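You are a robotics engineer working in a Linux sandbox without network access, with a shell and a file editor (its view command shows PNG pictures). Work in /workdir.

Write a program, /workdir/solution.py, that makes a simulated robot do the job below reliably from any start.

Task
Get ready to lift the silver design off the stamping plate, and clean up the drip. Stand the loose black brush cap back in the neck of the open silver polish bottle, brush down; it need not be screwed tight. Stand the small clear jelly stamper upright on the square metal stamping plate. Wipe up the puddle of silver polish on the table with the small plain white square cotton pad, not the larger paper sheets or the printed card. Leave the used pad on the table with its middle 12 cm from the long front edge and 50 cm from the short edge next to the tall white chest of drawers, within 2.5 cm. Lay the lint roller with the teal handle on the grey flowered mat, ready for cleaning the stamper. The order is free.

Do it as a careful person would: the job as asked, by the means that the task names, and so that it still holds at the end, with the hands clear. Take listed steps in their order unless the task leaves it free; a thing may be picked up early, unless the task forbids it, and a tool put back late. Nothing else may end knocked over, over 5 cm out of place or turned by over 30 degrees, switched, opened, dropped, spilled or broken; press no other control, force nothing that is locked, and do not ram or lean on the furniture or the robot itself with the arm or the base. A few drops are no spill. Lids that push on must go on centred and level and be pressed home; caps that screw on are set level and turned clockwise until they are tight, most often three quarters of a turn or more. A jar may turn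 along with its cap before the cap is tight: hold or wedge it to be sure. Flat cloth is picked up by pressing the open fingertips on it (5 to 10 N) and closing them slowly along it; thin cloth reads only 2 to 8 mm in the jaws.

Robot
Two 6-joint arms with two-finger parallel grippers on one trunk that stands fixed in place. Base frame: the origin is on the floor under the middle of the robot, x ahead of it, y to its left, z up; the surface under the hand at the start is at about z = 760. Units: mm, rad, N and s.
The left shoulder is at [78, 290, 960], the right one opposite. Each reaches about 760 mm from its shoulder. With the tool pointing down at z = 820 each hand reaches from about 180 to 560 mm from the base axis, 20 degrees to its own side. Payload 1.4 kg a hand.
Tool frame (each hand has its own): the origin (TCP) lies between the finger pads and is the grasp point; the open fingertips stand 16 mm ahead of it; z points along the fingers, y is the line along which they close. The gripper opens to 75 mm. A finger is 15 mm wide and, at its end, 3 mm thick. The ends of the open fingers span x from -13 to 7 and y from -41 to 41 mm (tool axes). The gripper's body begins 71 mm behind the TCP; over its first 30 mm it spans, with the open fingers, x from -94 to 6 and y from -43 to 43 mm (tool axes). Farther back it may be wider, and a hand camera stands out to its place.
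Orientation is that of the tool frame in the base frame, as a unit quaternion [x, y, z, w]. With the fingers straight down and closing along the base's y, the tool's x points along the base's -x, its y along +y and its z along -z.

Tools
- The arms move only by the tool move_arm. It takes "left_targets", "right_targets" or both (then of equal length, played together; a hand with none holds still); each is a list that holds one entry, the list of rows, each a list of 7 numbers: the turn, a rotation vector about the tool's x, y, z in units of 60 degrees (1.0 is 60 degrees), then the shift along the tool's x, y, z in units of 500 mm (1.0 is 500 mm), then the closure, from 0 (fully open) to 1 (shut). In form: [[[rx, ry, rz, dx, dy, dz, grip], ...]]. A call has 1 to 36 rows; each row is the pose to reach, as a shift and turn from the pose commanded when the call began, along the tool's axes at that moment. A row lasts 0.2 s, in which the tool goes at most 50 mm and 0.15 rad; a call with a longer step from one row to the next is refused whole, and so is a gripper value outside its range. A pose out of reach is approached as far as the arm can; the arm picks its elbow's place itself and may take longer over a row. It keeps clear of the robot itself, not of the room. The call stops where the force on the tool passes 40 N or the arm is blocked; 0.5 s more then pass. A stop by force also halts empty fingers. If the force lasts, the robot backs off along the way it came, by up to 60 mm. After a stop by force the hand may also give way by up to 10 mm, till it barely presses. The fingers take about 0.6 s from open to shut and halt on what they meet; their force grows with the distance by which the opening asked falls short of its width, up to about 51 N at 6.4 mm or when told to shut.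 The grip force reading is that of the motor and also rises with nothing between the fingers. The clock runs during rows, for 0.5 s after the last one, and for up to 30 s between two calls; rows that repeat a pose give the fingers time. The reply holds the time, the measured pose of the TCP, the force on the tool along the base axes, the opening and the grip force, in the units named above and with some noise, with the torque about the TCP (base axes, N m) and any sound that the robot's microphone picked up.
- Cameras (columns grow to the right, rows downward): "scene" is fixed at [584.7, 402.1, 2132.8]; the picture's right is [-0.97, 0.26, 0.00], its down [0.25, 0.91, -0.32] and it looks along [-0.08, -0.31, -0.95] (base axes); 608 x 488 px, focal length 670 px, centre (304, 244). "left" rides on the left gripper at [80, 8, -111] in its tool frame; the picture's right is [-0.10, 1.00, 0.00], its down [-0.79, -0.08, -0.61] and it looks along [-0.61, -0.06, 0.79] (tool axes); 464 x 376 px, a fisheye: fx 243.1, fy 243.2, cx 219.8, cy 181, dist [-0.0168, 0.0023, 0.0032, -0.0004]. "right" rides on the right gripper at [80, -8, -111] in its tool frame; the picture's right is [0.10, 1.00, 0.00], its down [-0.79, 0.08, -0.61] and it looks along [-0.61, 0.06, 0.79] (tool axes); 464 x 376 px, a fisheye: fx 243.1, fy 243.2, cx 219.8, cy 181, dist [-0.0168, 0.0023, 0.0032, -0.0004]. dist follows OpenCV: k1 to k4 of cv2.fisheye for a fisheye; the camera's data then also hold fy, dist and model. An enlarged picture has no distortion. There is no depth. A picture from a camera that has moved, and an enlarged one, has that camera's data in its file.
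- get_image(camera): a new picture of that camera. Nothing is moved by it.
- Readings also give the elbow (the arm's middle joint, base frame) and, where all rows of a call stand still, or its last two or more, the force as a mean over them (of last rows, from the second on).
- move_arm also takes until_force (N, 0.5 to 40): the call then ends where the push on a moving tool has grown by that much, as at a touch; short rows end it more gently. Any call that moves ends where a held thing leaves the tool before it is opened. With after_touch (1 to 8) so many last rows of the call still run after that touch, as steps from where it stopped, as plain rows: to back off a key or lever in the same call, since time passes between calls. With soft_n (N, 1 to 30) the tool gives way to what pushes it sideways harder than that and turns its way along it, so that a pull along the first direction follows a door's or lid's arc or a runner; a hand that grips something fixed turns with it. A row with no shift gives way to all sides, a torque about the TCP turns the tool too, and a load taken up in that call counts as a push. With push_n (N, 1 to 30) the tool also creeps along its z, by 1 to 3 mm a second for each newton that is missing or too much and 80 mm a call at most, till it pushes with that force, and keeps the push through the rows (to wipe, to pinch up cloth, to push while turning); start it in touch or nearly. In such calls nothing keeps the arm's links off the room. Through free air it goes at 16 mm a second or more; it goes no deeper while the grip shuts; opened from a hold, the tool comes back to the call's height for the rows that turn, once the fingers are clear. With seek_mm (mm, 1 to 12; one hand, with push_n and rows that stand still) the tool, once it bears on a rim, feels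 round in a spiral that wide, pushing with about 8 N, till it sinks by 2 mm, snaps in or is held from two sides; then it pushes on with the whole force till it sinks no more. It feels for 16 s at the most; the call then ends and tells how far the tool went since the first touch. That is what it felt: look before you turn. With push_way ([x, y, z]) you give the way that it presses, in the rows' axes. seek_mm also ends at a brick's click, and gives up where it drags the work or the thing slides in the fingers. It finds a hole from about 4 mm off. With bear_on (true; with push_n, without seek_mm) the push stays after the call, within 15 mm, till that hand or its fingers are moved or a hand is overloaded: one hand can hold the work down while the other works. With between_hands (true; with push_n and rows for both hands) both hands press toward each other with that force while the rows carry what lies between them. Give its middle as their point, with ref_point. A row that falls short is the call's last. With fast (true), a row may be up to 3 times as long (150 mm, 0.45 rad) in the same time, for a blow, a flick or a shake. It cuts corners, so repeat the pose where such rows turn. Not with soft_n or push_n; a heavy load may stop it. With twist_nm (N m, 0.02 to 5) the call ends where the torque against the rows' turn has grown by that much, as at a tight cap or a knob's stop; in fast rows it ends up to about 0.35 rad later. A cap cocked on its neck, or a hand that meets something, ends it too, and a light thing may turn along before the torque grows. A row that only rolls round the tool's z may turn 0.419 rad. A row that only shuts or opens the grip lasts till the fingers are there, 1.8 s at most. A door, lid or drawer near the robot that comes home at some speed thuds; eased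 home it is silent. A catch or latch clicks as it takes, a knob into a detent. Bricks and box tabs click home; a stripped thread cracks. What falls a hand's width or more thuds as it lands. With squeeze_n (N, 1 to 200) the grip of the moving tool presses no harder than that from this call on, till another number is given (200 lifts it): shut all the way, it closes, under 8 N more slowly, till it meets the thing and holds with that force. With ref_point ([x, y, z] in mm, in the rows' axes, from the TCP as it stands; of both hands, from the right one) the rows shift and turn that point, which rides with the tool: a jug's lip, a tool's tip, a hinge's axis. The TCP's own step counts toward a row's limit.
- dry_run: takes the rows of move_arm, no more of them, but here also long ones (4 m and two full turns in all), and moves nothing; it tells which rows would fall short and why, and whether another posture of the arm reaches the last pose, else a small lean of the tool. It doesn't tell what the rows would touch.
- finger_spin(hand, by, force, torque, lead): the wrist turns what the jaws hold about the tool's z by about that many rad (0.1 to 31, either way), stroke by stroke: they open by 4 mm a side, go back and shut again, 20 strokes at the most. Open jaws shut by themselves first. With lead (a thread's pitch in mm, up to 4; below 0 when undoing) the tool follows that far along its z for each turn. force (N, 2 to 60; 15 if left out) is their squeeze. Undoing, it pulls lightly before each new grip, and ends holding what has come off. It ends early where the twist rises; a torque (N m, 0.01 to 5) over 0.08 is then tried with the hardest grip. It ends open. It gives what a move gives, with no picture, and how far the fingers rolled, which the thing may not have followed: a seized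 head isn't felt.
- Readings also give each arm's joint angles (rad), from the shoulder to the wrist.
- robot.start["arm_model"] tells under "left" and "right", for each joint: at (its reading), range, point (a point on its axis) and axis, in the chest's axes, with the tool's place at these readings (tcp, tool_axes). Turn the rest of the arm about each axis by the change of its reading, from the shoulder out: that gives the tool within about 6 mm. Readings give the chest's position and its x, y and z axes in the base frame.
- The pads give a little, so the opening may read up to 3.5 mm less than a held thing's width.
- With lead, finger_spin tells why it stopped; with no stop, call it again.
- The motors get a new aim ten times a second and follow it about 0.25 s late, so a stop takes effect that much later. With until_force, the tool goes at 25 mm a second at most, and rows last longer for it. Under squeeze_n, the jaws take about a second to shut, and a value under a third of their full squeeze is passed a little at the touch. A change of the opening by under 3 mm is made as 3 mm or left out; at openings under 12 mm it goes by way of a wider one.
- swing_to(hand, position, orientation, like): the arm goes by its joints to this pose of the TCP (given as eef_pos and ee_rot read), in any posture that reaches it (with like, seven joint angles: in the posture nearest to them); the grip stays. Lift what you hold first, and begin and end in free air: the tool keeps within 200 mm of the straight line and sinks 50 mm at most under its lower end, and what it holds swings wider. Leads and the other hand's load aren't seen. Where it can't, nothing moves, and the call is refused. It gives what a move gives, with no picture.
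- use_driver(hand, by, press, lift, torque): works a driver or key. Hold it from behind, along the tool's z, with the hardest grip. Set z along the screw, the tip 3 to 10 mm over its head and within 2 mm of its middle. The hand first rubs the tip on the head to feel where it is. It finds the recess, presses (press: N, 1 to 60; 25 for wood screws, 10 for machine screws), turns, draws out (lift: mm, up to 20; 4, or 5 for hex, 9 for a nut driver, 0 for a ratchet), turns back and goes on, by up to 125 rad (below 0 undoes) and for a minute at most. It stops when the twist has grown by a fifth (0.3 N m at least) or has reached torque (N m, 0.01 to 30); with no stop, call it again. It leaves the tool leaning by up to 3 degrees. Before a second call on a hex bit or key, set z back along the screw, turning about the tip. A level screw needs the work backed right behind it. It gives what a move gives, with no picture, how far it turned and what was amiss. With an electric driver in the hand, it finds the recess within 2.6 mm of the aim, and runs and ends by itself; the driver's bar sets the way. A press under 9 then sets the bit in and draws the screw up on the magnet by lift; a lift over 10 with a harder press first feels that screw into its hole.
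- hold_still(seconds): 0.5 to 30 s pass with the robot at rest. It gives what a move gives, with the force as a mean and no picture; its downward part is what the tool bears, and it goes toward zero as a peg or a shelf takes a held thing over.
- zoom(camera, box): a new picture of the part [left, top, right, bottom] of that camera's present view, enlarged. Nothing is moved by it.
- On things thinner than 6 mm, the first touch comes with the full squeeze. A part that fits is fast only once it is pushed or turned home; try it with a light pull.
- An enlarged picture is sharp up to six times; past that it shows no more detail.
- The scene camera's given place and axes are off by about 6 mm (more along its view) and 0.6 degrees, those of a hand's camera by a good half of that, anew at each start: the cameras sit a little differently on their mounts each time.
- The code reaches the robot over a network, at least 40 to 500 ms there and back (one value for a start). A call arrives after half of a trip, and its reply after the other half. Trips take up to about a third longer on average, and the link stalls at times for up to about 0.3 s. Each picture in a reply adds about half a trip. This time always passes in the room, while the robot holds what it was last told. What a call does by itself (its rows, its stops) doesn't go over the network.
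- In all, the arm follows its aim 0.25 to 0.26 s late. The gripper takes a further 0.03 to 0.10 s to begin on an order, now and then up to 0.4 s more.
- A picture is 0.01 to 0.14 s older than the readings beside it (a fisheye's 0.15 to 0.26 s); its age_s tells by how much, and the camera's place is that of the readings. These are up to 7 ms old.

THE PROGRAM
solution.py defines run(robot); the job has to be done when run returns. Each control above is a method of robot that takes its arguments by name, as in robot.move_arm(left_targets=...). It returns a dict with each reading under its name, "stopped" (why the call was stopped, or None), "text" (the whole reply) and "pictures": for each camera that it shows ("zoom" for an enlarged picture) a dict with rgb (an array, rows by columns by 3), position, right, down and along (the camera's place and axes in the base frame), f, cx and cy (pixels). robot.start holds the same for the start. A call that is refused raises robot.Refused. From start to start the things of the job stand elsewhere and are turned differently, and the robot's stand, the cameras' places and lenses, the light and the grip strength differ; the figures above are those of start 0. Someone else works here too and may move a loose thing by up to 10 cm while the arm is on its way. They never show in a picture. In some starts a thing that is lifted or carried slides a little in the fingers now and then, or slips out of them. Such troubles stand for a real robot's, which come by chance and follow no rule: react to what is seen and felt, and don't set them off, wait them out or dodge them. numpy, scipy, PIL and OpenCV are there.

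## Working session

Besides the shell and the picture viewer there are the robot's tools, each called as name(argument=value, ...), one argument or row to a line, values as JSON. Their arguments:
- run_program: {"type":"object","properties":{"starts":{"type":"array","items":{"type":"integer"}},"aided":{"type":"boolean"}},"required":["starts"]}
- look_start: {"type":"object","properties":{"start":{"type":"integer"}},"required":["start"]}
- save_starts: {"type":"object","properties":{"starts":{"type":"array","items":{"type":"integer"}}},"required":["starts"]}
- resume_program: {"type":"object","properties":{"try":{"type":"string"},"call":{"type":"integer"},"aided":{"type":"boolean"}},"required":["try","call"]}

Start 0 reads:
time: 0.0
left_eef_pos: [300.9, 141.9, 999.9]
left_ee_rot: [0.001, 1.0, -0.002, 0.0]
left_contact_force: [0.3, -0.3, -0.3]
left_torque: [0.03, 0.0, -0.01]
left_width: 75.0
left_grip_force: 0.0
left_joint angles: [0.504, 0.204, 0.0, 1.52, 1.414, 1.566, 0.503]
left_elbow: [124.0, 264.0, 1219.1]
right_eef_pos: [262.1, -76.3, 999.3]
right_ee_rot: [-0.002, 1.0, -0.004, 0.0]
right_contact_force: [0.3, 0.3, -0.1]
right_torque: [-0.03, -0.02, 0.0]
right_width: 75.0
right_grip_force: 0.0
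right_joint angles: [0.742, 0.241, 0.0, 1.478, 1.429, 1.578, 0.738]
right_elbow: [121.1, -244.1, 1216.0]
chest position: [-0.1, -0.1, 959.9]
chest axes: [[1.0, -0.0002, 0.0], [0.0002, 1.0, 0.0], [0.0, 0.0, 1.0]]
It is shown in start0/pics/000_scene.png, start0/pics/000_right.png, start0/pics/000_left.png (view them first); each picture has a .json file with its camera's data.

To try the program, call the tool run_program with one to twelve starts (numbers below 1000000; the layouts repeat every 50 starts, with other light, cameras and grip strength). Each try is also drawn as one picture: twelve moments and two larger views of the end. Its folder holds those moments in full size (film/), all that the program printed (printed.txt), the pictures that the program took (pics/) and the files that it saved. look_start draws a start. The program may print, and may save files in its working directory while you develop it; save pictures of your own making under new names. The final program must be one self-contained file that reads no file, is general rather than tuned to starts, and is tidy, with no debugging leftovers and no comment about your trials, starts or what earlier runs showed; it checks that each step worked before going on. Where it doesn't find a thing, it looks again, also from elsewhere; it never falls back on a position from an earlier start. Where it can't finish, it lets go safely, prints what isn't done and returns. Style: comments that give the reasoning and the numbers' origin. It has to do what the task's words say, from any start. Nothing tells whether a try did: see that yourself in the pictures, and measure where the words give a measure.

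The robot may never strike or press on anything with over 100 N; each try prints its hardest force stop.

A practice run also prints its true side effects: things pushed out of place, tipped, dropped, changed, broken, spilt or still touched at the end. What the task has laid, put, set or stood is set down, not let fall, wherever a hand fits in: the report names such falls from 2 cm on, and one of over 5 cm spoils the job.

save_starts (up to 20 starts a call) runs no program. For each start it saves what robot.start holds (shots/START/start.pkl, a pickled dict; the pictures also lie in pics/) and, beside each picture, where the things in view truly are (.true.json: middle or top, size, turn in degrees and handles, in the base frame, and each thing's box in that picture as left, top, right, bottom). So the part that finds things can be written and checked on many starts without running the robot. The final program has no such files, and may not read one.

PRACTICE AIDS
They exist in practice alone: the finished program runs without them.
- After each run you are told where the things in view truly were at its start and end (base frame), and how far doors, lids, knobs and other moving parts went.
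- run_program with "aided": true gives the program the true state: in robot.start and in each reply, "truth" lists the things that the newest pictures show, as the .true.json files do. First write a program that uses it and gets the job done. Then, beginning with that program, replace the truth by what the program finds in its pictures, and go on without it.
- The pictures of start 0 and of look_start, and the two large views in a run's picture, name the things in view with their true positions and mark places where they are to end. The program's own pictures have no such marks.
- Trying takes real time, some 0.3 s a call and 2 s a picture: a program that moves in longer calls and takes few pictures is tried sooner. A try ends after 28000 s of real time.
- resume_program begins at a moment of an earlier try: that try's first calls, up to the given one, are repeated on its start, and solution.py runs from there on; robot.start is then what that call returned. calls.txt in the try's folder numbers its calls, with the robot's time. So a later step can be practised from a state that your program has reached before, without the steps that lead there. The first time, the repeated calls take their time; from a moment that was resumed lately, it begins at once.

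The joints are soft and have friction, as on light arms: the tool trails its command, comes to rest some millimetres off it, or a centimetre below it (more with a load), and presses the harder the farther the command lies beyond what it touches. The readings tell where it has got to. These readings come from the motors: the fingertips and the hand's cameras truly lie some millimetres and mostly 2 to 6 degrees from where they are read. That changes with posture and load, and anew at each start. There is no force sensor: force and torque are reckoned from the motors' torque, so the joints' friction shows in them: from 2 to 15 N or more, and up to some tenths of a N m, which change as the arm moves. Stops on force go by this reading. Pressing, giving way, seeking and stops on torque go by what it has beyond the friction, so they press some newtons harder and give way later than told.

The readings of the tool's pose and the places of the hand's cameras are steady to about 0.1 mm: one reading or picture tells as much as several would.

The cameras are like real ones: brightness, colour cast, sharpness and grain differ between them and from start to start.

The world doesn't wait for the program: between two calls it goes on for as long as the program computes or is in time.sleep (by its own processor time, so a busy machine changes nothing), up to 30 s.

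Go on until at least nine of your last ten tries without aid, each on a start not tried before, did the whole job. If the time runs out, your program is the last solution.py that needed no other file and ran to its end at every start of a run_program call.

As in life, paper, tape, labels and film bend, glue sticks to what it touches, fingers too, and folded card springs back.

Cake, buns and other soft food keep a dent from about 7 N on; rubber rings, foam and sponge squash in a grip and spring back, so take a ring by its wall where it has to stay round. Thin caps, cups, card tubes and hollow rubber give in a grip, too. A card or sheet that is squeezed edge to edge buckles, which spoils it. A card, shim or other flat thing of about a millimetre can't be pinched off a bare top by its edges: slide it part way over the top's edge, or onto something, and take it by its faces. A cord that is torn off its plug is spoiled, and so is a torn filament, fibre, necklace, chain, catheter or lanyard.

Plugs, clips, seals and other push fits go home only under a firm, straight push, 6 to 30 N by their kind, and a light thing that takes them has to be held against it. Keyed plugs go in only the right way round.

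```bash
cd /workdir; ls -laR . | head -50; cat start0/pics/*.json; nproc; free -g; python3 -V; pip list 2>/dev/null
```

```text
.:
total 16
drwxr-xr-x  4 agent agent 4096 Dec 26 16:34 .
drwxr-xr-x 22 root  root  4096 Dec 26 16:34 ..
drwxr-xr-x  2 agent agent 4096 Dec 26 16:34 pics
drwxr-xr-x  3 agent agent 4096 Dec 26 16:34 start0

./pics:
total 8
drwxr-xr-x 2 agent agent 4096 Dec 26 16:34 .
drwxr-xr-x 4 agent agent 4096 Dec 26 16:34 ..

./start0:
total 12
drwxr-xr-x 3 agent agent 4096 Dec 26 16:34 .
drwxr-xr-x 4 agent agent 4096 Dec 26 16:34 ..
drwxr-xr-x 2 agent agent 4096 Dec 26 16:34 pics

./start0/pics:
total 940
drwxr-xr-x 2 agent agent   4096 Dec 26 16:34 .
drwxr-xr-x 3 agent agent   4096 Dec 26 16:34 ..
-rw-r--r-- 1 agent agent    275 Jan  1  1970 000_left.json
-rw-r--r-- 1 agent agent 270566 Jan  1  1970 000_left.png
-rw-r--r-- 1 agent agent    272 Jan  1  1970 000_right.json
-rw-r--r-- 1 agent agent 217115 Jan  1  1970 000_right.png
-rw-r--r-- 1 agent agent    195 Jan  1  1970 000_scene.json
-rw-r--r-- 1 agent agent 444496 Jan  1  1970 000_scene.png
{"position": [221.4, 150.8, 1110.0], "right": [0.1005, 0.9949, -0.0045], "down": [0.7866, -0.0767, 0.6127], "along": [0.6093, -0.0651, -0.7903], "f": 243.1, "cx": 219.8, "cy": 181.0, "fy": 243.2, "dist": [-0.0168, 0.0023, 0.0032, -0.0004], "model": "fisheye", "age_s": 0.242}{"position": [182.0, -83.8, 1109.8], "right": [-0.0997, 0.995, -0.0078], "down": [0.7869, 0.0837, 0.6114], "along": [0.609, 0.0549, -0.7912], "f": 243.1, "cx": 219.8, "cy": 181.0, "fy": 243.2, "dist": [-0.0168, 0.0023, 0.0032, -0.0004], "model": "fisheye", "age_s": 0.201}{"position": [584.7, 402.1, 2132.8], "right": [-0.9656, 0.2599, 0.0], "down": [0.2459, 0.9134, -0.3243], "along": [-0.0843, -0.3131, -0.946], "f": 670.4, "cx": 304.0, "cy": 244.0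, "age_s": 0.092}2
               total        used        free      shared  buff/cache   available
Mem:               3           0           3           0           0           3
Swap:              0           0           0
Python 3.13.15
```

View /workdir/start0/pics/000_scene.png

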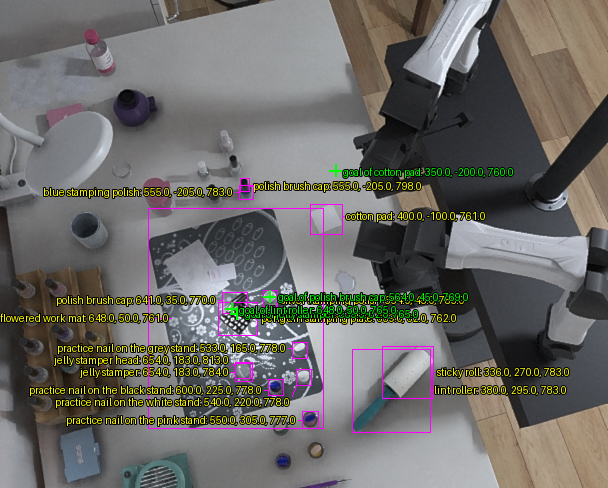

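View /workdir/start0/pics/000_right.png

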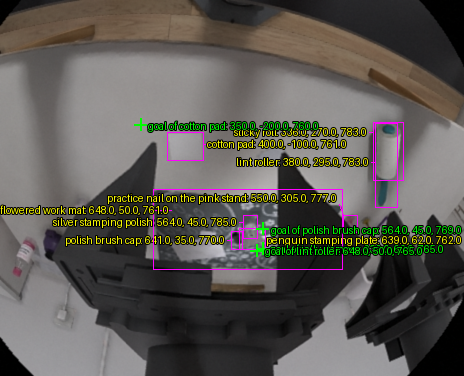

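View /workdir/start0/pics/000_left.png

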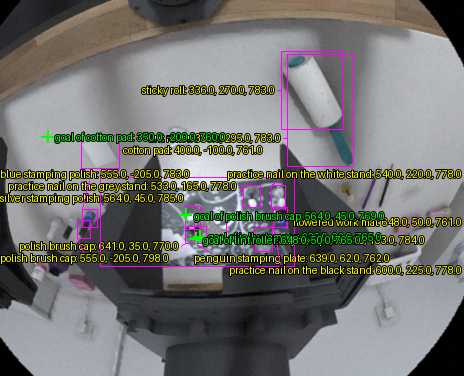

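save_starts(
  starts=[0,1,2,3,4,5,6,7,8,9,10,11,12,13,14,15,16,17,18,19],
)

```text
shots/0: start.pkl, pics/000_scene.true.json, pics/000_right.true.json, pics/000_left.true.json
shots/1: start.pkl, pics/000_scene.true.json, pics/000_right.true.json, pics/000_left.true.json
shots/2: start.pkl, pics/000_scene.true.json, pics/000_right.true.json, pics/000_left.true.json
shots/3: start.pkl, pics/000_scene.true.json, pics/000_right.true.json, pics/000_left.true.json
shots/4: start.pkl, pics/000_scene.true.json, pics/000_right.true.json, pics/000_left.true.json
shots/5: start.pkl, pics/000_scene.true.json, pics/000_right.true.json, pics/000_left.true.json
shots/6: start.pkl, pics/000_scene.true.json, pics/000_right.true.json, pics/000_left.true.json
shots/7: start.pkl, pics/000_scene.true.json, pics/000_right.true.json, pics/000_left.true.json
shots/8: start.pkl, pics/000_scene.true.json, pics/000_right.true.json, pics/000_left.true.json
shots/9: start.pkl, pics/000_scene.true.json, pics/000_right.true.json, pics/000_left.true.json
shots/10: start.pkl, pics/000_scene.true.json, pics/000_right.true.json, pics/000_left.true.json
shots/11: start.pkl, pics/000_scene.true.json, pics/000_right.true.json, pics/000_left.true.json
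shots/12: start.pkl, pics/000_scene.true.json, pics/000_right.true.json, pics/000_left.true.json
shots/13: start.pkl, pics/000_scene.true.json, pics/000_right.true.json, pics/000_left.true.json
shots/14: start.pkl, pics/000_scene.true.json, pics/000_right.true.json, pics/000_left.true.json
shots/15: start.pkl, pics/000_scene.true.json, pics/000_right.true.json, pics/000_left.true.json
shots/16: start.pkl, pics/000_scene.true.json, pics/000_right.true.json, pics/000_left.true.json
shots/17: start.pkl, pics/000_scene.true.json, pics/000_right.true.json, pics/000_left.true.json
shots/18: start.pkl, pics/000_scene.true.json, pics/000_right.true.json, pics/000_left.true.json
shots/19: start.pkl, pics/000_scene.true.json, pics/000_right.true.json, pics/000_left.true.json
```

```bash
cd /workdir; ls -la shots/0 shots/0/pics; cat shots/0/pics/000_scene.true.json; python3 -c "
import pickle
d=pickle.load(open('shots/0/start.pkl','rb'))
for k,v in d.items():
    if k!='pictures': print(k,':',v)
for k,v in d['pictures'].items():
    print(k,{a:(b if a!='rgb' else b.shape) for a,b in v.items()})
"; python3 -c "
import numpy,scipy,cv2,PIL;print(numpy.__version__,scipy.__version__,cv2.__version__,PIL.__version__)"; python3 -c "import sklearn"; python3 -c "import torch"; python3 -c "import matplotlib"; which gcc g++ cc
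```

```text
shots/0:
total 1912
drwxr-xr-x  3 agent agent    4096 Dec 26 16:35 .
drwxr-xr-x 22 agent agent    4096 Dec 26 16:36 ..
drwxr-xr-x  2 agent agent    4096 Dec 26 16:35 pics
-rw-r--r--  1 agent agent 1941744 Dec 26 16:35 start.pkl

shots/0/pics:
total 908
drwxr-xr-x 2 agent agent   4096 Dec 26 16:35 .
drwxr-xr-x 3 agent agent   4096 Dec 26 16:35 ..
-rw-r--r-- 1 agent agent    275 Jan  1  1970 000_left.json
-rw-r--r-- 1 agent agent 255638 Jan  1  1970 000_left.png
-rw-r--r-- 1 agent agent   2957 Jan  1  1970 000_left.true.json
-rw-r--r-- 1 agent agent    272 Jan  1  1970 000_right.json
-rw-r--r-- 1 agent agent 204958 Jan  1  1970 000_right.png
-rw-r--r-- 1 agent agent   2819 Jan  1  1970 000_right.true.json
-rw-r--r-- 1 agent agent    195 Jan  1  1970 000_scene.json
-rw-r--r-- 1 agent agent 429020 Jan  1  1970 000_scene.png
-rw-r--r-- 1 agent agent   3022 Jan  1  1970 000_scene.true.json
{"time_s": 0.0, "things": [{"name": "polish brush cap", "centre": [641.0, 35.0, 770.0], "size": [16.0, 16.0, 61.0], "yaw": 32.0, "tilt": 90, "foot_top_z": [762.0, 778.0], "box": [222, 292, 247, 313]}, {"name": "silver stamping polish", "centre": [564.0, 45.0, 785.0], "size": [28.0, 28.0, 47.0], "yaw": -66.0, "tilt": 0, "foot_top_z": [761.0, 808.0], "box": [263, 290, 277, 306]}, {"name": "jelly stamper", "centre": [654.0, 183.0, 784.0], "size": [34.0, 34.0, 46.0], "yaw": -109.0, "tilt": 0, "foot_top_z": [761.0, 807.0], "box": [235, 362, 252, 381]}, {"name": "penguin stamping plate", "centre": [639.0, 62.0, 762.0], "size": [60.0, 60.0, 1.0], "yaw": 126.0, "tilt": 0, "foot_top_z": [761.0, 762.0], "box": [218, 302, 257, 335]}, {"name": "cotton pad", "centre": [400.0, -100.0, 761.0], "corners": [[431.0, -123.0, 761.0], [423.0, -69.0, 761.0], [369.0, -77.0, 761.0], [377.0, -131.0, 761.0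]], "top_z": 761.0, "own_corners": [[369.0, -77.0, 761.0], [377.0, -131.0, 761.0], [431.0, -123.0, 761.0], [423.0, -69.0, 761.0]], "lies_open": 1.0, "box": [310, 204, 342, 234]}, {"name": "table front strip", "top": [355.0, 50.0, 760.0], "size": [1200.0, 240.0], "yaw": -90.0}, {"name": "lint roller", "centre": [380.0, 295.0, 783.0], "size": [213.0, 32.0, 24.0], "yaw": -150.0, "tilt": 0, "foot_top_z": [771.0, 795.0], "box": [352, 349, 430, 432]}, {"name": "flowered work mat", "centre": [648.0, 50.0, 761.0], "size": [420.0, 285.0, 1.0], "yaw": -90.0, "tilt": 0, "foot_top_z": [760.0, 761.0], "box": [148, 208, 323, 428]}, {"name": "sticky roll", "centre": [336.0, 270.0, 783.0], "moves": "turns", "axis": [-0.87, -0.5, 0.0], "pivot": [380.0, 295.0, 783.0], "now": -0.0, "shut_open": [0.0, 360.0], "box": [382, 346, 433, 398]}, {"name": "practice nail on the grey stand", "centre": [533.0, 165.0, 778.0], "size": [32.0, 32.0, 33.0], "yaw": -78.0, "tilt": 0, "foot_top_z": [761.0, 795.0], "box": [292, 342, 307, 358]}, {"name": "practice nail on the white stand", "centre": [540.0, 220.0, 778.0], "size": [32.0, 32.0, 33.0], "yaw": -95.0, "tilt": 0, "foot_top_z": [761.0, 795.0], "box": [296, 369, 311, 385]}, {"name": "polish brush cap", "centre": [555.0, -205.0, 798.0], "size": [16.0, 16.0, 61.0], "yaw": -115.0, "tilt": 0, "foot_top_z": [767.0, 828.0], "box": [240, 178, 249, 191]}, {"name": "practice nail on the pink stand", "centre": [550.0, 305.0, 777.0], "size": [32.0, 32.0, 33.0], "yaw": -86.0, "tilt": 0, "foot_top_z": [760.0, 793.0], "box": [302, 411, 318, 428]}, {"name": "practice nail on the black stand", "centre": [600.0, 225.0, 778.0], "size": [32.0, 32.0, 33.0], "yaw": -104.0, "tilt": 0, "foot_top_z": [761.0, 795.0], "box": [268, 379, 283, 395]}, {"name": "blue stamping polish",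 "centre": [555.0, -205.0, 783.0], "size": [28.0, 28.0, 47.0], "yaw": -115.0, "tilt": 0, "foot_top_z": [760.0, 807.0], "box": [239, 185, 253, 199]}, {"name": "jelly stamper head", "centre": [654.0, 183.0, 813.0], "moves": "slides", "axis": [0.0, 0.0, -1.0], "now": -0.0, "shut_open": [0.0, 4.0], "box": [235, 363, 250, 378]}]}stopped : None
text : time: 0.0
left_eef_pos: [300.9, 141.9, 999.9]
left_ee_rot: [0.001, 1.0, -0.002, 0.0]
left_contact_force: [0.3, -0.3, -0.3]
left_torque: [0.03, 0.0, -0.01]
left_width: 75.0
left_grip_force: 0.0
left_joint angles: [0.504, 0.204, 0.0, 1.52, 1.414, 1.566, 0.503]
left_elbow: [124.0, 264.0, 1219.1]
right_eef_pos: [262.1, -76.3, 999.3]
right_ee_rot: [-0.002, 1.0, -0.004, 0.0]
right_contact_force: [0.3, 0.3, -0.1]
right_torque: [-0.03, -0.02, 0.0]
right_width: 75.0
right_grip_force: 0.0
right_joint angles: [0.742, 0.241, 0.0, 1.478, 1.429, 1.578, 0.738]
right_elbow: [121.1, -244.1, 1216.0]
chest position: [-0.1, -0.1, 959.9]
chest axes: [[1.0, -0.0002, 0.0], [0.0002, 1.0, 0.0], [0.0, 0.0, 1.0]]
time : 0.0
left_eef_pos : [300.9, 141.9, 999.9]
left_ee_rot : [0.001, 1.0, -0.002, 0.0]
left_contact_force : [0.3, -0.3, -0.3]
left_torque : [0.03, 0.0, -0.01]
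left_width : 75.0
left_grip_force : 0.0
left_joint angles : [0.504, 0.204, 0.0, 1.52, 1.414, 1.566, 0.503]
left_elbow : [124.0, 264.0, 1219.1]
right_eef_pos : [262.1, -76.3, 999.3]
right_ee_rot : [-0.002, 1.0, -0.004, 0.0]
right_contact_force : [0.3, 0.3, -0.1]
right_torque : [-0.03, -0.02, 0.0]
right_width : 75.0
right_grip_force : 0.0
right_joint angles : [0.742, 0.241, 0.0, 1.478, 1.429, 1.578, 0.738]
right_elbow : [121.1, -244.1, 1216.0]
chest position : [-0.1, -0.1, 959.9]
chest axes : [[1.0, -0.0002, 0.0], [0.0002, 1.0, 0.0], [0.0, 0.0, 1.0]]
arm_model : {'left': {'at': [0.50405, 0.20438, 0.0, 1.51983, 1.41407, 1.56608, 0.50213], 'range': [[-2.58309, 3.01942], [-1.53589, 2.05949], [0.0, 0.0], [0.03491, 3.05433], [-1.53589, 1.53589], [0.03491, 3.10669], [-2.05949, 2.05949]], 'point': [[60.0, 300.0, -40.9], [77.5, 290.3, 0.0], [77.5, 290.3, 0.0], [124.4, 264.4, 258.5], [344.5, 143.1, 280.4], [379.3, 123.9, 206.5], [344.7, 142.8, 171.1]], 'axis': [[0.0, 0.0, -1.0], [0.4829, 0.8757, 0.0], [0.0, 0.0, 0.0], [0.4829, 0.8757, 0.0], [0.4829, 0.8757, 0.0], [0.8757, -0.4829, 0.0034], [-0.0007, 0.0058, 1.0]], 'slides': [False, False, False, False, False, False, False], 'tcp': [300.8, 142.1, 40.0], 'tool_axes': [[-1.0, 0.0018, -0.0007], [0.0018, 1.0, -0.0058], [0.0007, -0.0058, -1.0]]}, 'right': {'at': [0.74159, 0.24138, 0.0, 1.47777, 1.42855, 1.5776, 0.7381], 'range': [[-2.58309, 3.01942], [-1.53589, 2.05949], [0.0, 0.0], [0.03491, 3.05433], [-1.53589, 1.53589], [0.03491, 3.10669], [-2.05949, 2.05949]], 'point': [[60.0, -300.0, -40.9], [74.7, -286.5, 0.0], [74.7, -286.5, 0.0], [121.3, -243.9, 256.4], [306.5, -74.2, 279.5], [335.3, -47.8, 205.2], [306.2, -74.9, 170.2]], 'axis': [[0.0, 0.0, 1.0], [-0.6755, 0.7374, 0.0], [0.0, 0.0, 0.0], [-0.6755, 0.7374, 0.0], [-0.6755, 0.7374,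 0.0], [-0.7374, -0.6754, 0.0061], [0.0001, -0.0092, -1.0]], 'slides': [False, False, False, False, False, False, False], 'tcp': [262.2, -76.2, 39.2], 'tool_axes': [[-1.0, -0.0036, -0.0001], [-0.0036, 1.0, -0.0092], [0.0001, -0.0092, -1.0]]}}
scene {'position': array([ 584.7,  402.1, 2132.8]), 'right': array([-0.9656,  0.2599,  0.    ]), 'down': array([ 0.2459,  0.9134, -0.3243]), 'along': array([-0.0843, -0.3131, -0.946 ]), 'f': 670.4, 'cx': 304.0, 'cy': 244.0, 'age_s': 0.092, 'rgb': (488, 608, 3)}
right {'position': array([ 182. ,  -83.8, 1109.8]), 'right': array([-0.0997,  0.995 , -0.0078]), 'down': array([0.7869, 0.0837, 0.6114]), 'along': array([ 0.609 ,  0.0549, -0.7912]), 'f': 243.1, 'cx': 219.8, 'cy': 181.0, 'fy': 243.2, 'dist': array([-0.0168,  0.0023,  0.0032, -0.0004]), 'model': 'fisheye', 'age_s': 0.201, 'rgb': (376, 464, 3)}
left {'position': array([ 221.4,  150.8, 1110. ]), 'right': array([ 0.1005,  0.9949, -0.0045]), 'down': array([ 0.7866, -0.0767,  0.6127]), 'along': array([ 0.6093, -0.0651, -0.7903]), 'f': 243.1, 'cx': 219.8, 'cy': 181.0, 'fy': 243.2, 'dist': array([-0.0168,  0.0023,  0.0032, -0.0004]), 'model': 'fisheye', 'age_s': 0.242, 'rgb': (376, 464, 3)}
2.3.5 1.16.1 4.12.0 12.3.0Traceback (most recent call last):
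  File "<string>", line 1, in <module>
    import sklearn
ModuleNotFoundError: No module named 'sklearn'
Traceback (most recent call last):
  File "<string>", line 1, in <module>
    import torch
ModuleNotFoundError: No module named 'torch'
Traceback (most recent call last):
  File "<string>", line 1, in <module>
    import matplotlib
ModuleNotFoundError: No module named 'matplotlib'
which: no gcc in (/usr/local/sbin:/usr/local/bin:/usr/sbin:/usr/bin:/sbin:/bin)
which: no g++ in (/usr/local/sbin:/usr/local/bin:/usr/sbin:/usr/bin:/sbin:/bin)
which: no cc in (/usr/local/sbin:/usr/local/bin:/usr/sbin:/usr/bin:/sbin:/bin)
```

save_starts(
  starts=[20,21,22,23,24,25,26,27,28,29],
)

```text
shots/20: start.pkl, pics/000_scene.true.json, pics/000_right.true.json, pics/000_left.true.json
shots/21: start.pkl, pics/000_scene.true.json, pics/000_right.true.json, pics/000_left.true.json
shots/22: start.pkl, pics/000_scene.true.json, pics/000_right.true.json, pics/000_left.true.json
shots/23: start.pkl, pics/000_scene.true.json, pics/000_right.true.json, pics/000_left.true.json
shots/24: start.pkl, pics/000_scene.true.json, pics/000_right.true.json, pics/000_left.true.json
shots/25: start.pkl, pics/000_scene.true.json, pics/000_right.true.json, pics/000_left.true.json
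shots/26: start.pkl, pics/000_scene.true.json, pics/000_right.true.json, pics/000_left.true.json
shots/27: start.pkl, pics/000_scene.true.json, pics/000_right.true.json, pics/000_left.true.json
shots/28: start.pkl, pics/000_scene.true.json, pics/000_right.true.json, pics/000_left.true.json
shots/29: start.pkl, pics/000_scene.true.json, pics/000_right.true.json, pics/000_left.true.json
```

```bash
cd /workdir; mkdir -p v; cat > tools.py <<'E'
import json,pickle,numpy as np,cv2
from PIL import Image
def truth(s):
    return json.load(open(f'shots/{s}/pics/000_scene.true.json'))['things']
def start(s):
    return pickle.load(open(f'shots/{s}/start.pkl','rb'))
def grid(ims,cols):
    h=max(i.shape[0] for i in ims);w=max(i.shape[1] for i in ims)
    rows=(len(ims)+cols-1)//cols
    out=np.zeros((rows*h,cols*w,3),np.uint8)
    for k,i in enumerate(ims):
        if i.ndim==2: i=np.dstack([i]*3)
        out[(k//cols)*h:(k//cols)*h+i.shape[0],(k%cols)*w:(k%cols)*w+i.shape[1]]=i
    return out
def save(p,a): Image.fromarray(np.ascontiguousarray(a)).save(p)
E
python3 -c "
from tools import *
for s in range(30):
    t=truth(s);d=start(s)
    print(s,d['left_eef_pos'],d['right_eef_pos'],d['pictures']['scene']['position'],d['pictures']['scene']['f'],d['chest position'])
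    for o in t:
        if 'practice' in o['name'] or 'head' in o['name'] or 'sticky' in o['name']: continue
        print('    ',o['name'],o.get('centre',o.get('top')),o.get('yaw'),o.get('tilt'),o.get('size'))
" | head -120
python3 -c "
from tools import *
a=start(0)['pictures']['scene']['rgb']
save('v/a.png',cv2.resize(a,None,fx=2.5,fy=2.5,interpolation=cv2.INTER_CUBIC))
save('v/b.png',grid([start(s)['pictures']['scene']['rgb'] for s in range(1,10)],3))
"
```

```text
0 [300.9, 141.9, 999.9] [262.1, -76.3, 999.3] [ 584.7  402.1 2132.8] 670.4 [-0.1, -0.1, 959.9]
     polish brush cap [641.0, 35.0, 770.0] 32.0 90 [16.0, 16.0, 61.0]
     silver stamping polish [564.0, 45.0, 785.0] -66.0 0 [28.0, 28.0, 47.0]
     jelly stamper [654.0, 183.0, 784.0] -109.0 0 [34.0, 34.0, 46.0]
     penguin stamping plate [639.0, 62.0, 762.0] 126.0 0 [60.0, 60.0, 1.0]
     cotton pad [400.0, -100.0, 761.0] None None None
     table front strip [355.0, 50.0, 760.0] -90.0 None [1200.0, 240.0]
     lint roller [380.0, 295.0, 783.0] -150.0 0 [213.0, 32.0, 24.0]
     flowered work mat [648.0, 50.0, 761.0] -90.0 0 [420.0, 285.0, 1.0]
     polish brush cap [555.0, -205.0, 798.0] -115.0 0 [16.0, 16.0, 61.0]
     blue stamping polish [555.0, -205.0, 783.0] -115.0 0 [28.0, 28.0, 47.0]
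1 [300.9, 144.4, 1000.8] [267.0, -60.0, 999.7] [ 572.   231.7 1852.7] 512.0 [-0.0, -0.0, 959.8]
     polish brush cap [591.0, 35.0, 770.0] 32.0 90 [16.0, 16.0, 61.0]
     silver stamping polish [506.0, 38.0, 785.0] 76.0 0 [28.0, 28.0, 47.0]
     jelly stamper [612.0, 233.0, 784.0] 47.0 0 [34.0, 34.0, 46.0]
     penguin stamping plate [589.0, 62.0, 762.0] 126.0 0 [60.0, 60.0, 1.0]
     cotton pad [350.0, -100.0, 761.0] None None None
     table front strip [305.0, 50.0, 760.0] -90.0 None [1200.0, 240.0]
     lint roller [381.0, 378.0, 783.0] -129.0 0 [213.0, 32.0, 24.0]
     flowered work mat [598.0, 50.0, 761.0] -90.0 0 [420.0, 285.0, 1.0]
     polish brush cap [505.0, -205.0, 798.0] -115.0 0 [16.0, 16.0, 61.0]
     blue stamping polish [505.0, -205.0, 783.0] -115.0 0 [28.0, 28.0, 47.0]
     polish brush cap [515.0, -265.0, 798.0] -101.0 0 [16.0, 16.0, 61.0]
2 [308.1, 124.6, 999.7] [256.0, -91.2, 999.5] [ 508.5   29.9 1811.4] 670.4 [-0.1, -0.1, 960.1]
     polish brush cap [641.0, -15.0, 770.0] 32.0 90 [16.0, 16.0, 61.0]
     silver stamping polish [572.0, -12.0, 785.0] 156.0 0 [28.0, 28.0, 47.0]
     jelly stamper [662.0, 178.0, 784.0] -6.0 0 [34.0, 34.0, 46.0]
     penguin stamping plate [639.0, 12.0, 762.0] 126.0 0 [60.0, 60.0, 1.0]
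     cotton pad [400.0, -150.0, 761.0] None None None
     table front strip [355.0, 0.0, 760.0] -90.0 None [1200.0, 240.0]
     lint roller [353.0, 170.0, 783.0] -140.0 0 [213.0, 32.0, 24.0]
     flowered work mat [648.0, 0.0, 761.0] -90.0 0 [420.0, 285.0, 1.0]
     polish brush cap [555.0, -255.0, 798.0] -115.0 0 [16.0, 16.0, 61.0]
3 [304.4, 255.0, 1000.1] [266.3, -54.4, 1000.1] [ 525.5  232.9 1851.1] 566.8 [-0.1, 0.1, 960.0]
     polish brush cap [641.0, 85.0, 770.0] 32.0 90 [16.0, 16.0, 61.0]
     silver stamping polish [569.0, 130.0, 785.0] 146.0 0 [28.0, 28.0, 47.0]
     jelly stamper [620.0, 202.0, 784.0] 95.0 0 [34.0, 34.0, 46.0]
     penguin stamping plate [639.0, 112.0, 762.0] 126.0 0 [60.0, 60.0, 1.0]
     cotton pad [400.0, -50.0, 761.0] None None None
     table front strip [355.0, 100.0, 760.0] -90.0 None [1200.0, 240.0]
     lint roller [293.0, 361.0, 783.0] -61.0 0 [213.0, 32.0, 24.0]
     flowered work mat [648.0, 100.0, 761.0] -90.0 0 [420.0, 285.0, 1.0]
     polish brush cap [555.0, -155.0, 798.0] -115.0 0 [16.0, 16.0, 61.0]
4 [306.5, 134.5, 999.3] [299.6, -144.0, 999.5] [ 540.7 -231.3 1776.5] 670.4 [-0.1, -0.1, 959.9]
     polish brush cap [591.0, -15.0, 770.0] 32.0 90 [16.0, 16.0, 61.0]
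     silver stamping polish [530.0, -147.0, 785.0] -17.0 0 [28.0, 28.0, 47.0]
     jelly stamper [720.0, 177.0, 784.0] 75.0 0 [34.0, 34.0, 46.0]
     penguin stamping plate [589.0, 12.0, 762.0] 126.0 0 [60.0, 60.0, 1.0]
     cotton pad [350.0, -150.0, 761.0] None None None
     table front strip [305.0, 0.0, 760.0] -90.0 None [1200.0, 240.0]
     lint roller [358.0, 186.0, 783.0] 73.0 0 [213.0, 32.0, 24.0]
     flowered work mat [598.0, 0.0, 761.0] -90.0 0 [420.0, 285.0, 1.0]
     polish brush cap [505.0, -255.0, 798.0] -115.0 0 [16.0, 16.0, 61.0]
     blue stamping polish [505.0, -255.0, 783.0] -115.0 0 [28.0, 28.0, 47.0]
     polish brush cap [515.0, -315.0, 798.0] -101.0 0 [16.0, 16.0, 61.0]
5 [329.5, 219.9, 999.4] [266.1, -63.4, 1000.0] [ 687.9 -141.5 1734.8] 520.8 [-0.1, 0.2, 960.2]
     polish brush cap [591.0, 85.0, 770.0] 32.0 90 [16.0, 16.0, 61.0]
     silver stamping polish [540.0, 19.0, 785.0] 115.0 0 [28.0, 28.0, 47.0]
     jelly stamper [675.0, 239.0, 784.0] -40.0 0 [34.0, 34.0, 46.0]
     penguin stamping plate [589.0, 112.0, 762.0] 126.0 0 [60.0, 60.0, 1.0]
     cotton pad [350.0, -50.0, 761.0] None None None
     table front strip [305.0, 100.0, 760.0] -90.0 None [1200.0, 240.0]
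     lint roller [316.0, 223.0, 783.0] -168.0 0 [213.0, 32.0, 24.0]
     flowered work mat [598.0, 100.0, 761.0] -90.0 0 [420.0, 285.0, 1.0]
     polish brush cap [505.0, -155.0, 798.0] -115.0 0 [16.0, 16.0, 61.0]
     blue stamping polish [505.0, -155.0, 783.0] -115.0 0 [28.0, 28.0, 47.0]
     polish brush cap [515.0, -215.0, 798.0] -101.0 0 [16.0, 16.0, 61.0]
6 [344.6, 239.8, 998.4] [267.2, -57.9, 999.7] [ 592.   299.6 1827.7] 547.7 [0.0, -0.0, 959.9]
     polish brush cap [591.0, 35.0, 770.0] 32.0 90 [16.0, 16.0, 61.0]
     silver stamping polish [516.0, 60.0, 785.0] 91.0 0 [28.0, 28.0, 47.0]
     jelly stamper [595.0, 154.0, 784.0] -146.0 0 [34.0, 34.0, 46.0]
     penguin stamping plate [589.0, 62.0, 762.0] 126.0 0 [60.0, 60.0, 1.0]
     cotton pad [350.0, -100.0, 761.0] None None None
     table front strip [305.0, 50.0, 760.0] -90.0 None [1200.0, 240.0]
     lint roller [353.0, 393.0, 783.0] -154.0 0 [213.0, 32.0, 24.0]
     flowered work mat [598.0, 50.0, 761.0] -90.0 0 [420.0, 285.0, 1.0]
7 [256.1, 97.5, 1024.8] [261.1, -80.3, 999.7] [ 375.6  159.9 1807.7] 564.6 [0.1, 0.3, 960.1]
     polish brush cap [641.0, 36.0, 770.0] 32.0 90 [16.0, 16.0, 61.0]
     silver stamping polish [580.0, -128.0, 785.0] -116.0 0 [28.0, 28.0, 47.0]
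     jelly stamper [654.0, 167.0, 784.0] 163.0 0 [34.0, 34.0, 46.0]
     penguin stamping plate [639.0, 62.0, 762.0] 127.0 0 [60.0, 60.0, 1.0]
     cotton pad [400.0, -100.0, 761.0] None None None
     table front strip [355.0, 50.0, 760.0] -90.0 None [1200.0, 240.0]
     lint roller [296.0, 218.0, 783.0] 125.0 0 [213.0, 32.0, 24.0]
     flowered work mat [648.0, 50.0, 761.0] -90.0 0 [420.0, 285.0, 1.0]
     polish brush cap [555.0, -205.0, 798.0] -115.0 0 [16.0, 16.0, 61.0]
     blue stamping polish [555.0, -205.0, 783.0] -115.0 0 [28.0, 28.0, 47.0]
     polish brush cap [565.0, -265.0, 798.0] -101.0 0 [16.0, 16.0, 61.0]
     white stamping polish [565.0, -265.0, 783.0] -101.0 0 [28.0, 28.0, 47.0]
     polish brush cap [625.0, -210.0, 798.0] -87.0 0 [16.0, 16.0, 61.0]
8 [257.1, 88.7, 999.6] [257.2, -93.9, 999.3] [ 555.1 -111.7 1809.2] 572.9 [0.0, 0.0, 959.9]
     polish brush cap [541.0, -15.0, 770.0] 32.0 90 [16.0, 16.0, 61.0]
     silver stamping polish [482.0, 77.0, 785.0] -80.0 0 [28.0, 28.0, 47.0]
     jelly stamper [651.0, 59.0, 784.0] 85.0 0 [34.0, 34.0, 46.0]
     penguin stamping plate [539.0, 12.0, 762.0] 126.0 0 [60.0, 60.0, 1.0]
     cotton pad [300.0, -150.0, 761.0] None None None
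     table front strip [255.0, 0.0, 760.0] -90.0 None [1200.0, 240.0]
     lint roller [268.0, 289.0, 783.0] 38.0 0 [213.0, 32.0, 24.0]
     flowered work mat [548.0, 0.0, 761.0] -90.0 0 [420.0, 285.0, 1.0]
     polish brush cap [455.0, -255.0, 798.0] -115.0 0 [16.0, 16.0, 61.0]
     blue stamping polish [455.0, -255.0, 783.0] -115.0 0 [28.0, 28.0, 47.0]
     polish brush cap [465.0, -315.0, 798.0] -101.0 0 [16.0, 16.0, 61.0]
9 [280.3, 181.0, 998.7] [266.6, -51.2, 999.5] [ 504.5   34.5 2223.1] 670.4 [-0.1, -0.1, 960.1]
     polish brush cap [591.0, 35.0, 770.0] 32.0 90 [16.0, 16.0, 61.0]
     silver stamping polish [497.0, 64.0, 785.0] -37.0 0 [28.0, 28.0, 47.0]
     jelly stamper [633.0, 139.0, 784.0] -161.0 0 [34.0, 34.0, 46.0]
     penguin stamping plate [589.0, 62.0, 762.0] 126.0 0 [60.0, 60.0, 1.0]
     cotton pad [350.0, -100.0, 761.0] None None None
     table front strip [305.0, 50.0, 760.0] -90.0 None [1200.0, 240.0]
     lint roller [339.0, 461.0, 783.0] 3.0 0 [213.0, 32.0, 24.0]
     flowered work mat [598.0, 50.0, 761.0] -90.0 0 [420.0, 285.0, 1.0]
     polish brush cap [505.0, -205.0, 798.0] -115.0 0 [16.0, 16.0, 61.0]
     blue stamping polish [505.0, -205.0, 783.0] -115.0 0 [28.0, 28.0, 47.0]
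10 [316.2, 236.2, 998.7] [266.7, -59.6, 999.2] [ 564.9 -107.3 1785.9] 584.5 [-0.1, 0.0, 959.9]
     polish brush cap [591.0, 85.0, 770.0] 32.0 90 [16.0, 16.0, 61.0]
     silver stamping polish [543.0, -40.0, 785.0] 62.0 0 [28.0, 28.0, 47.0]
     jelly stamper [649.0, 183.0, 784.0] -82.0 0 [34.0, 34.0, 46.0]
     penguin stamping plate [589.0, 112.0, 762.0] 126.0 0 [60.0, 60.0, 1.0]
     cotton pad [350.0, -50.0, 761.0] None None None
     table front strip [305.0, 100.0, 760.0] -90.0 None [1200.0, 240.0]Traceback (most recent call last):
  File "<string>", line 8, in <module>
    print('    ',o['name'],o.get('centre',o.get('top')),o.get('yaw'),o.get('tilt'),o.get('size'))
    ~~~~~^^^^^^^^^^^^^^^^^^^^^^^^^^^^^^^^^^^^^^^^^^^^^^^^^^^^^^^^^^^^^^^^^^^^^^^^^^^^^^^^^^^^^^^^
BrokenPipeError: [Errno 32] Broken pipe
```

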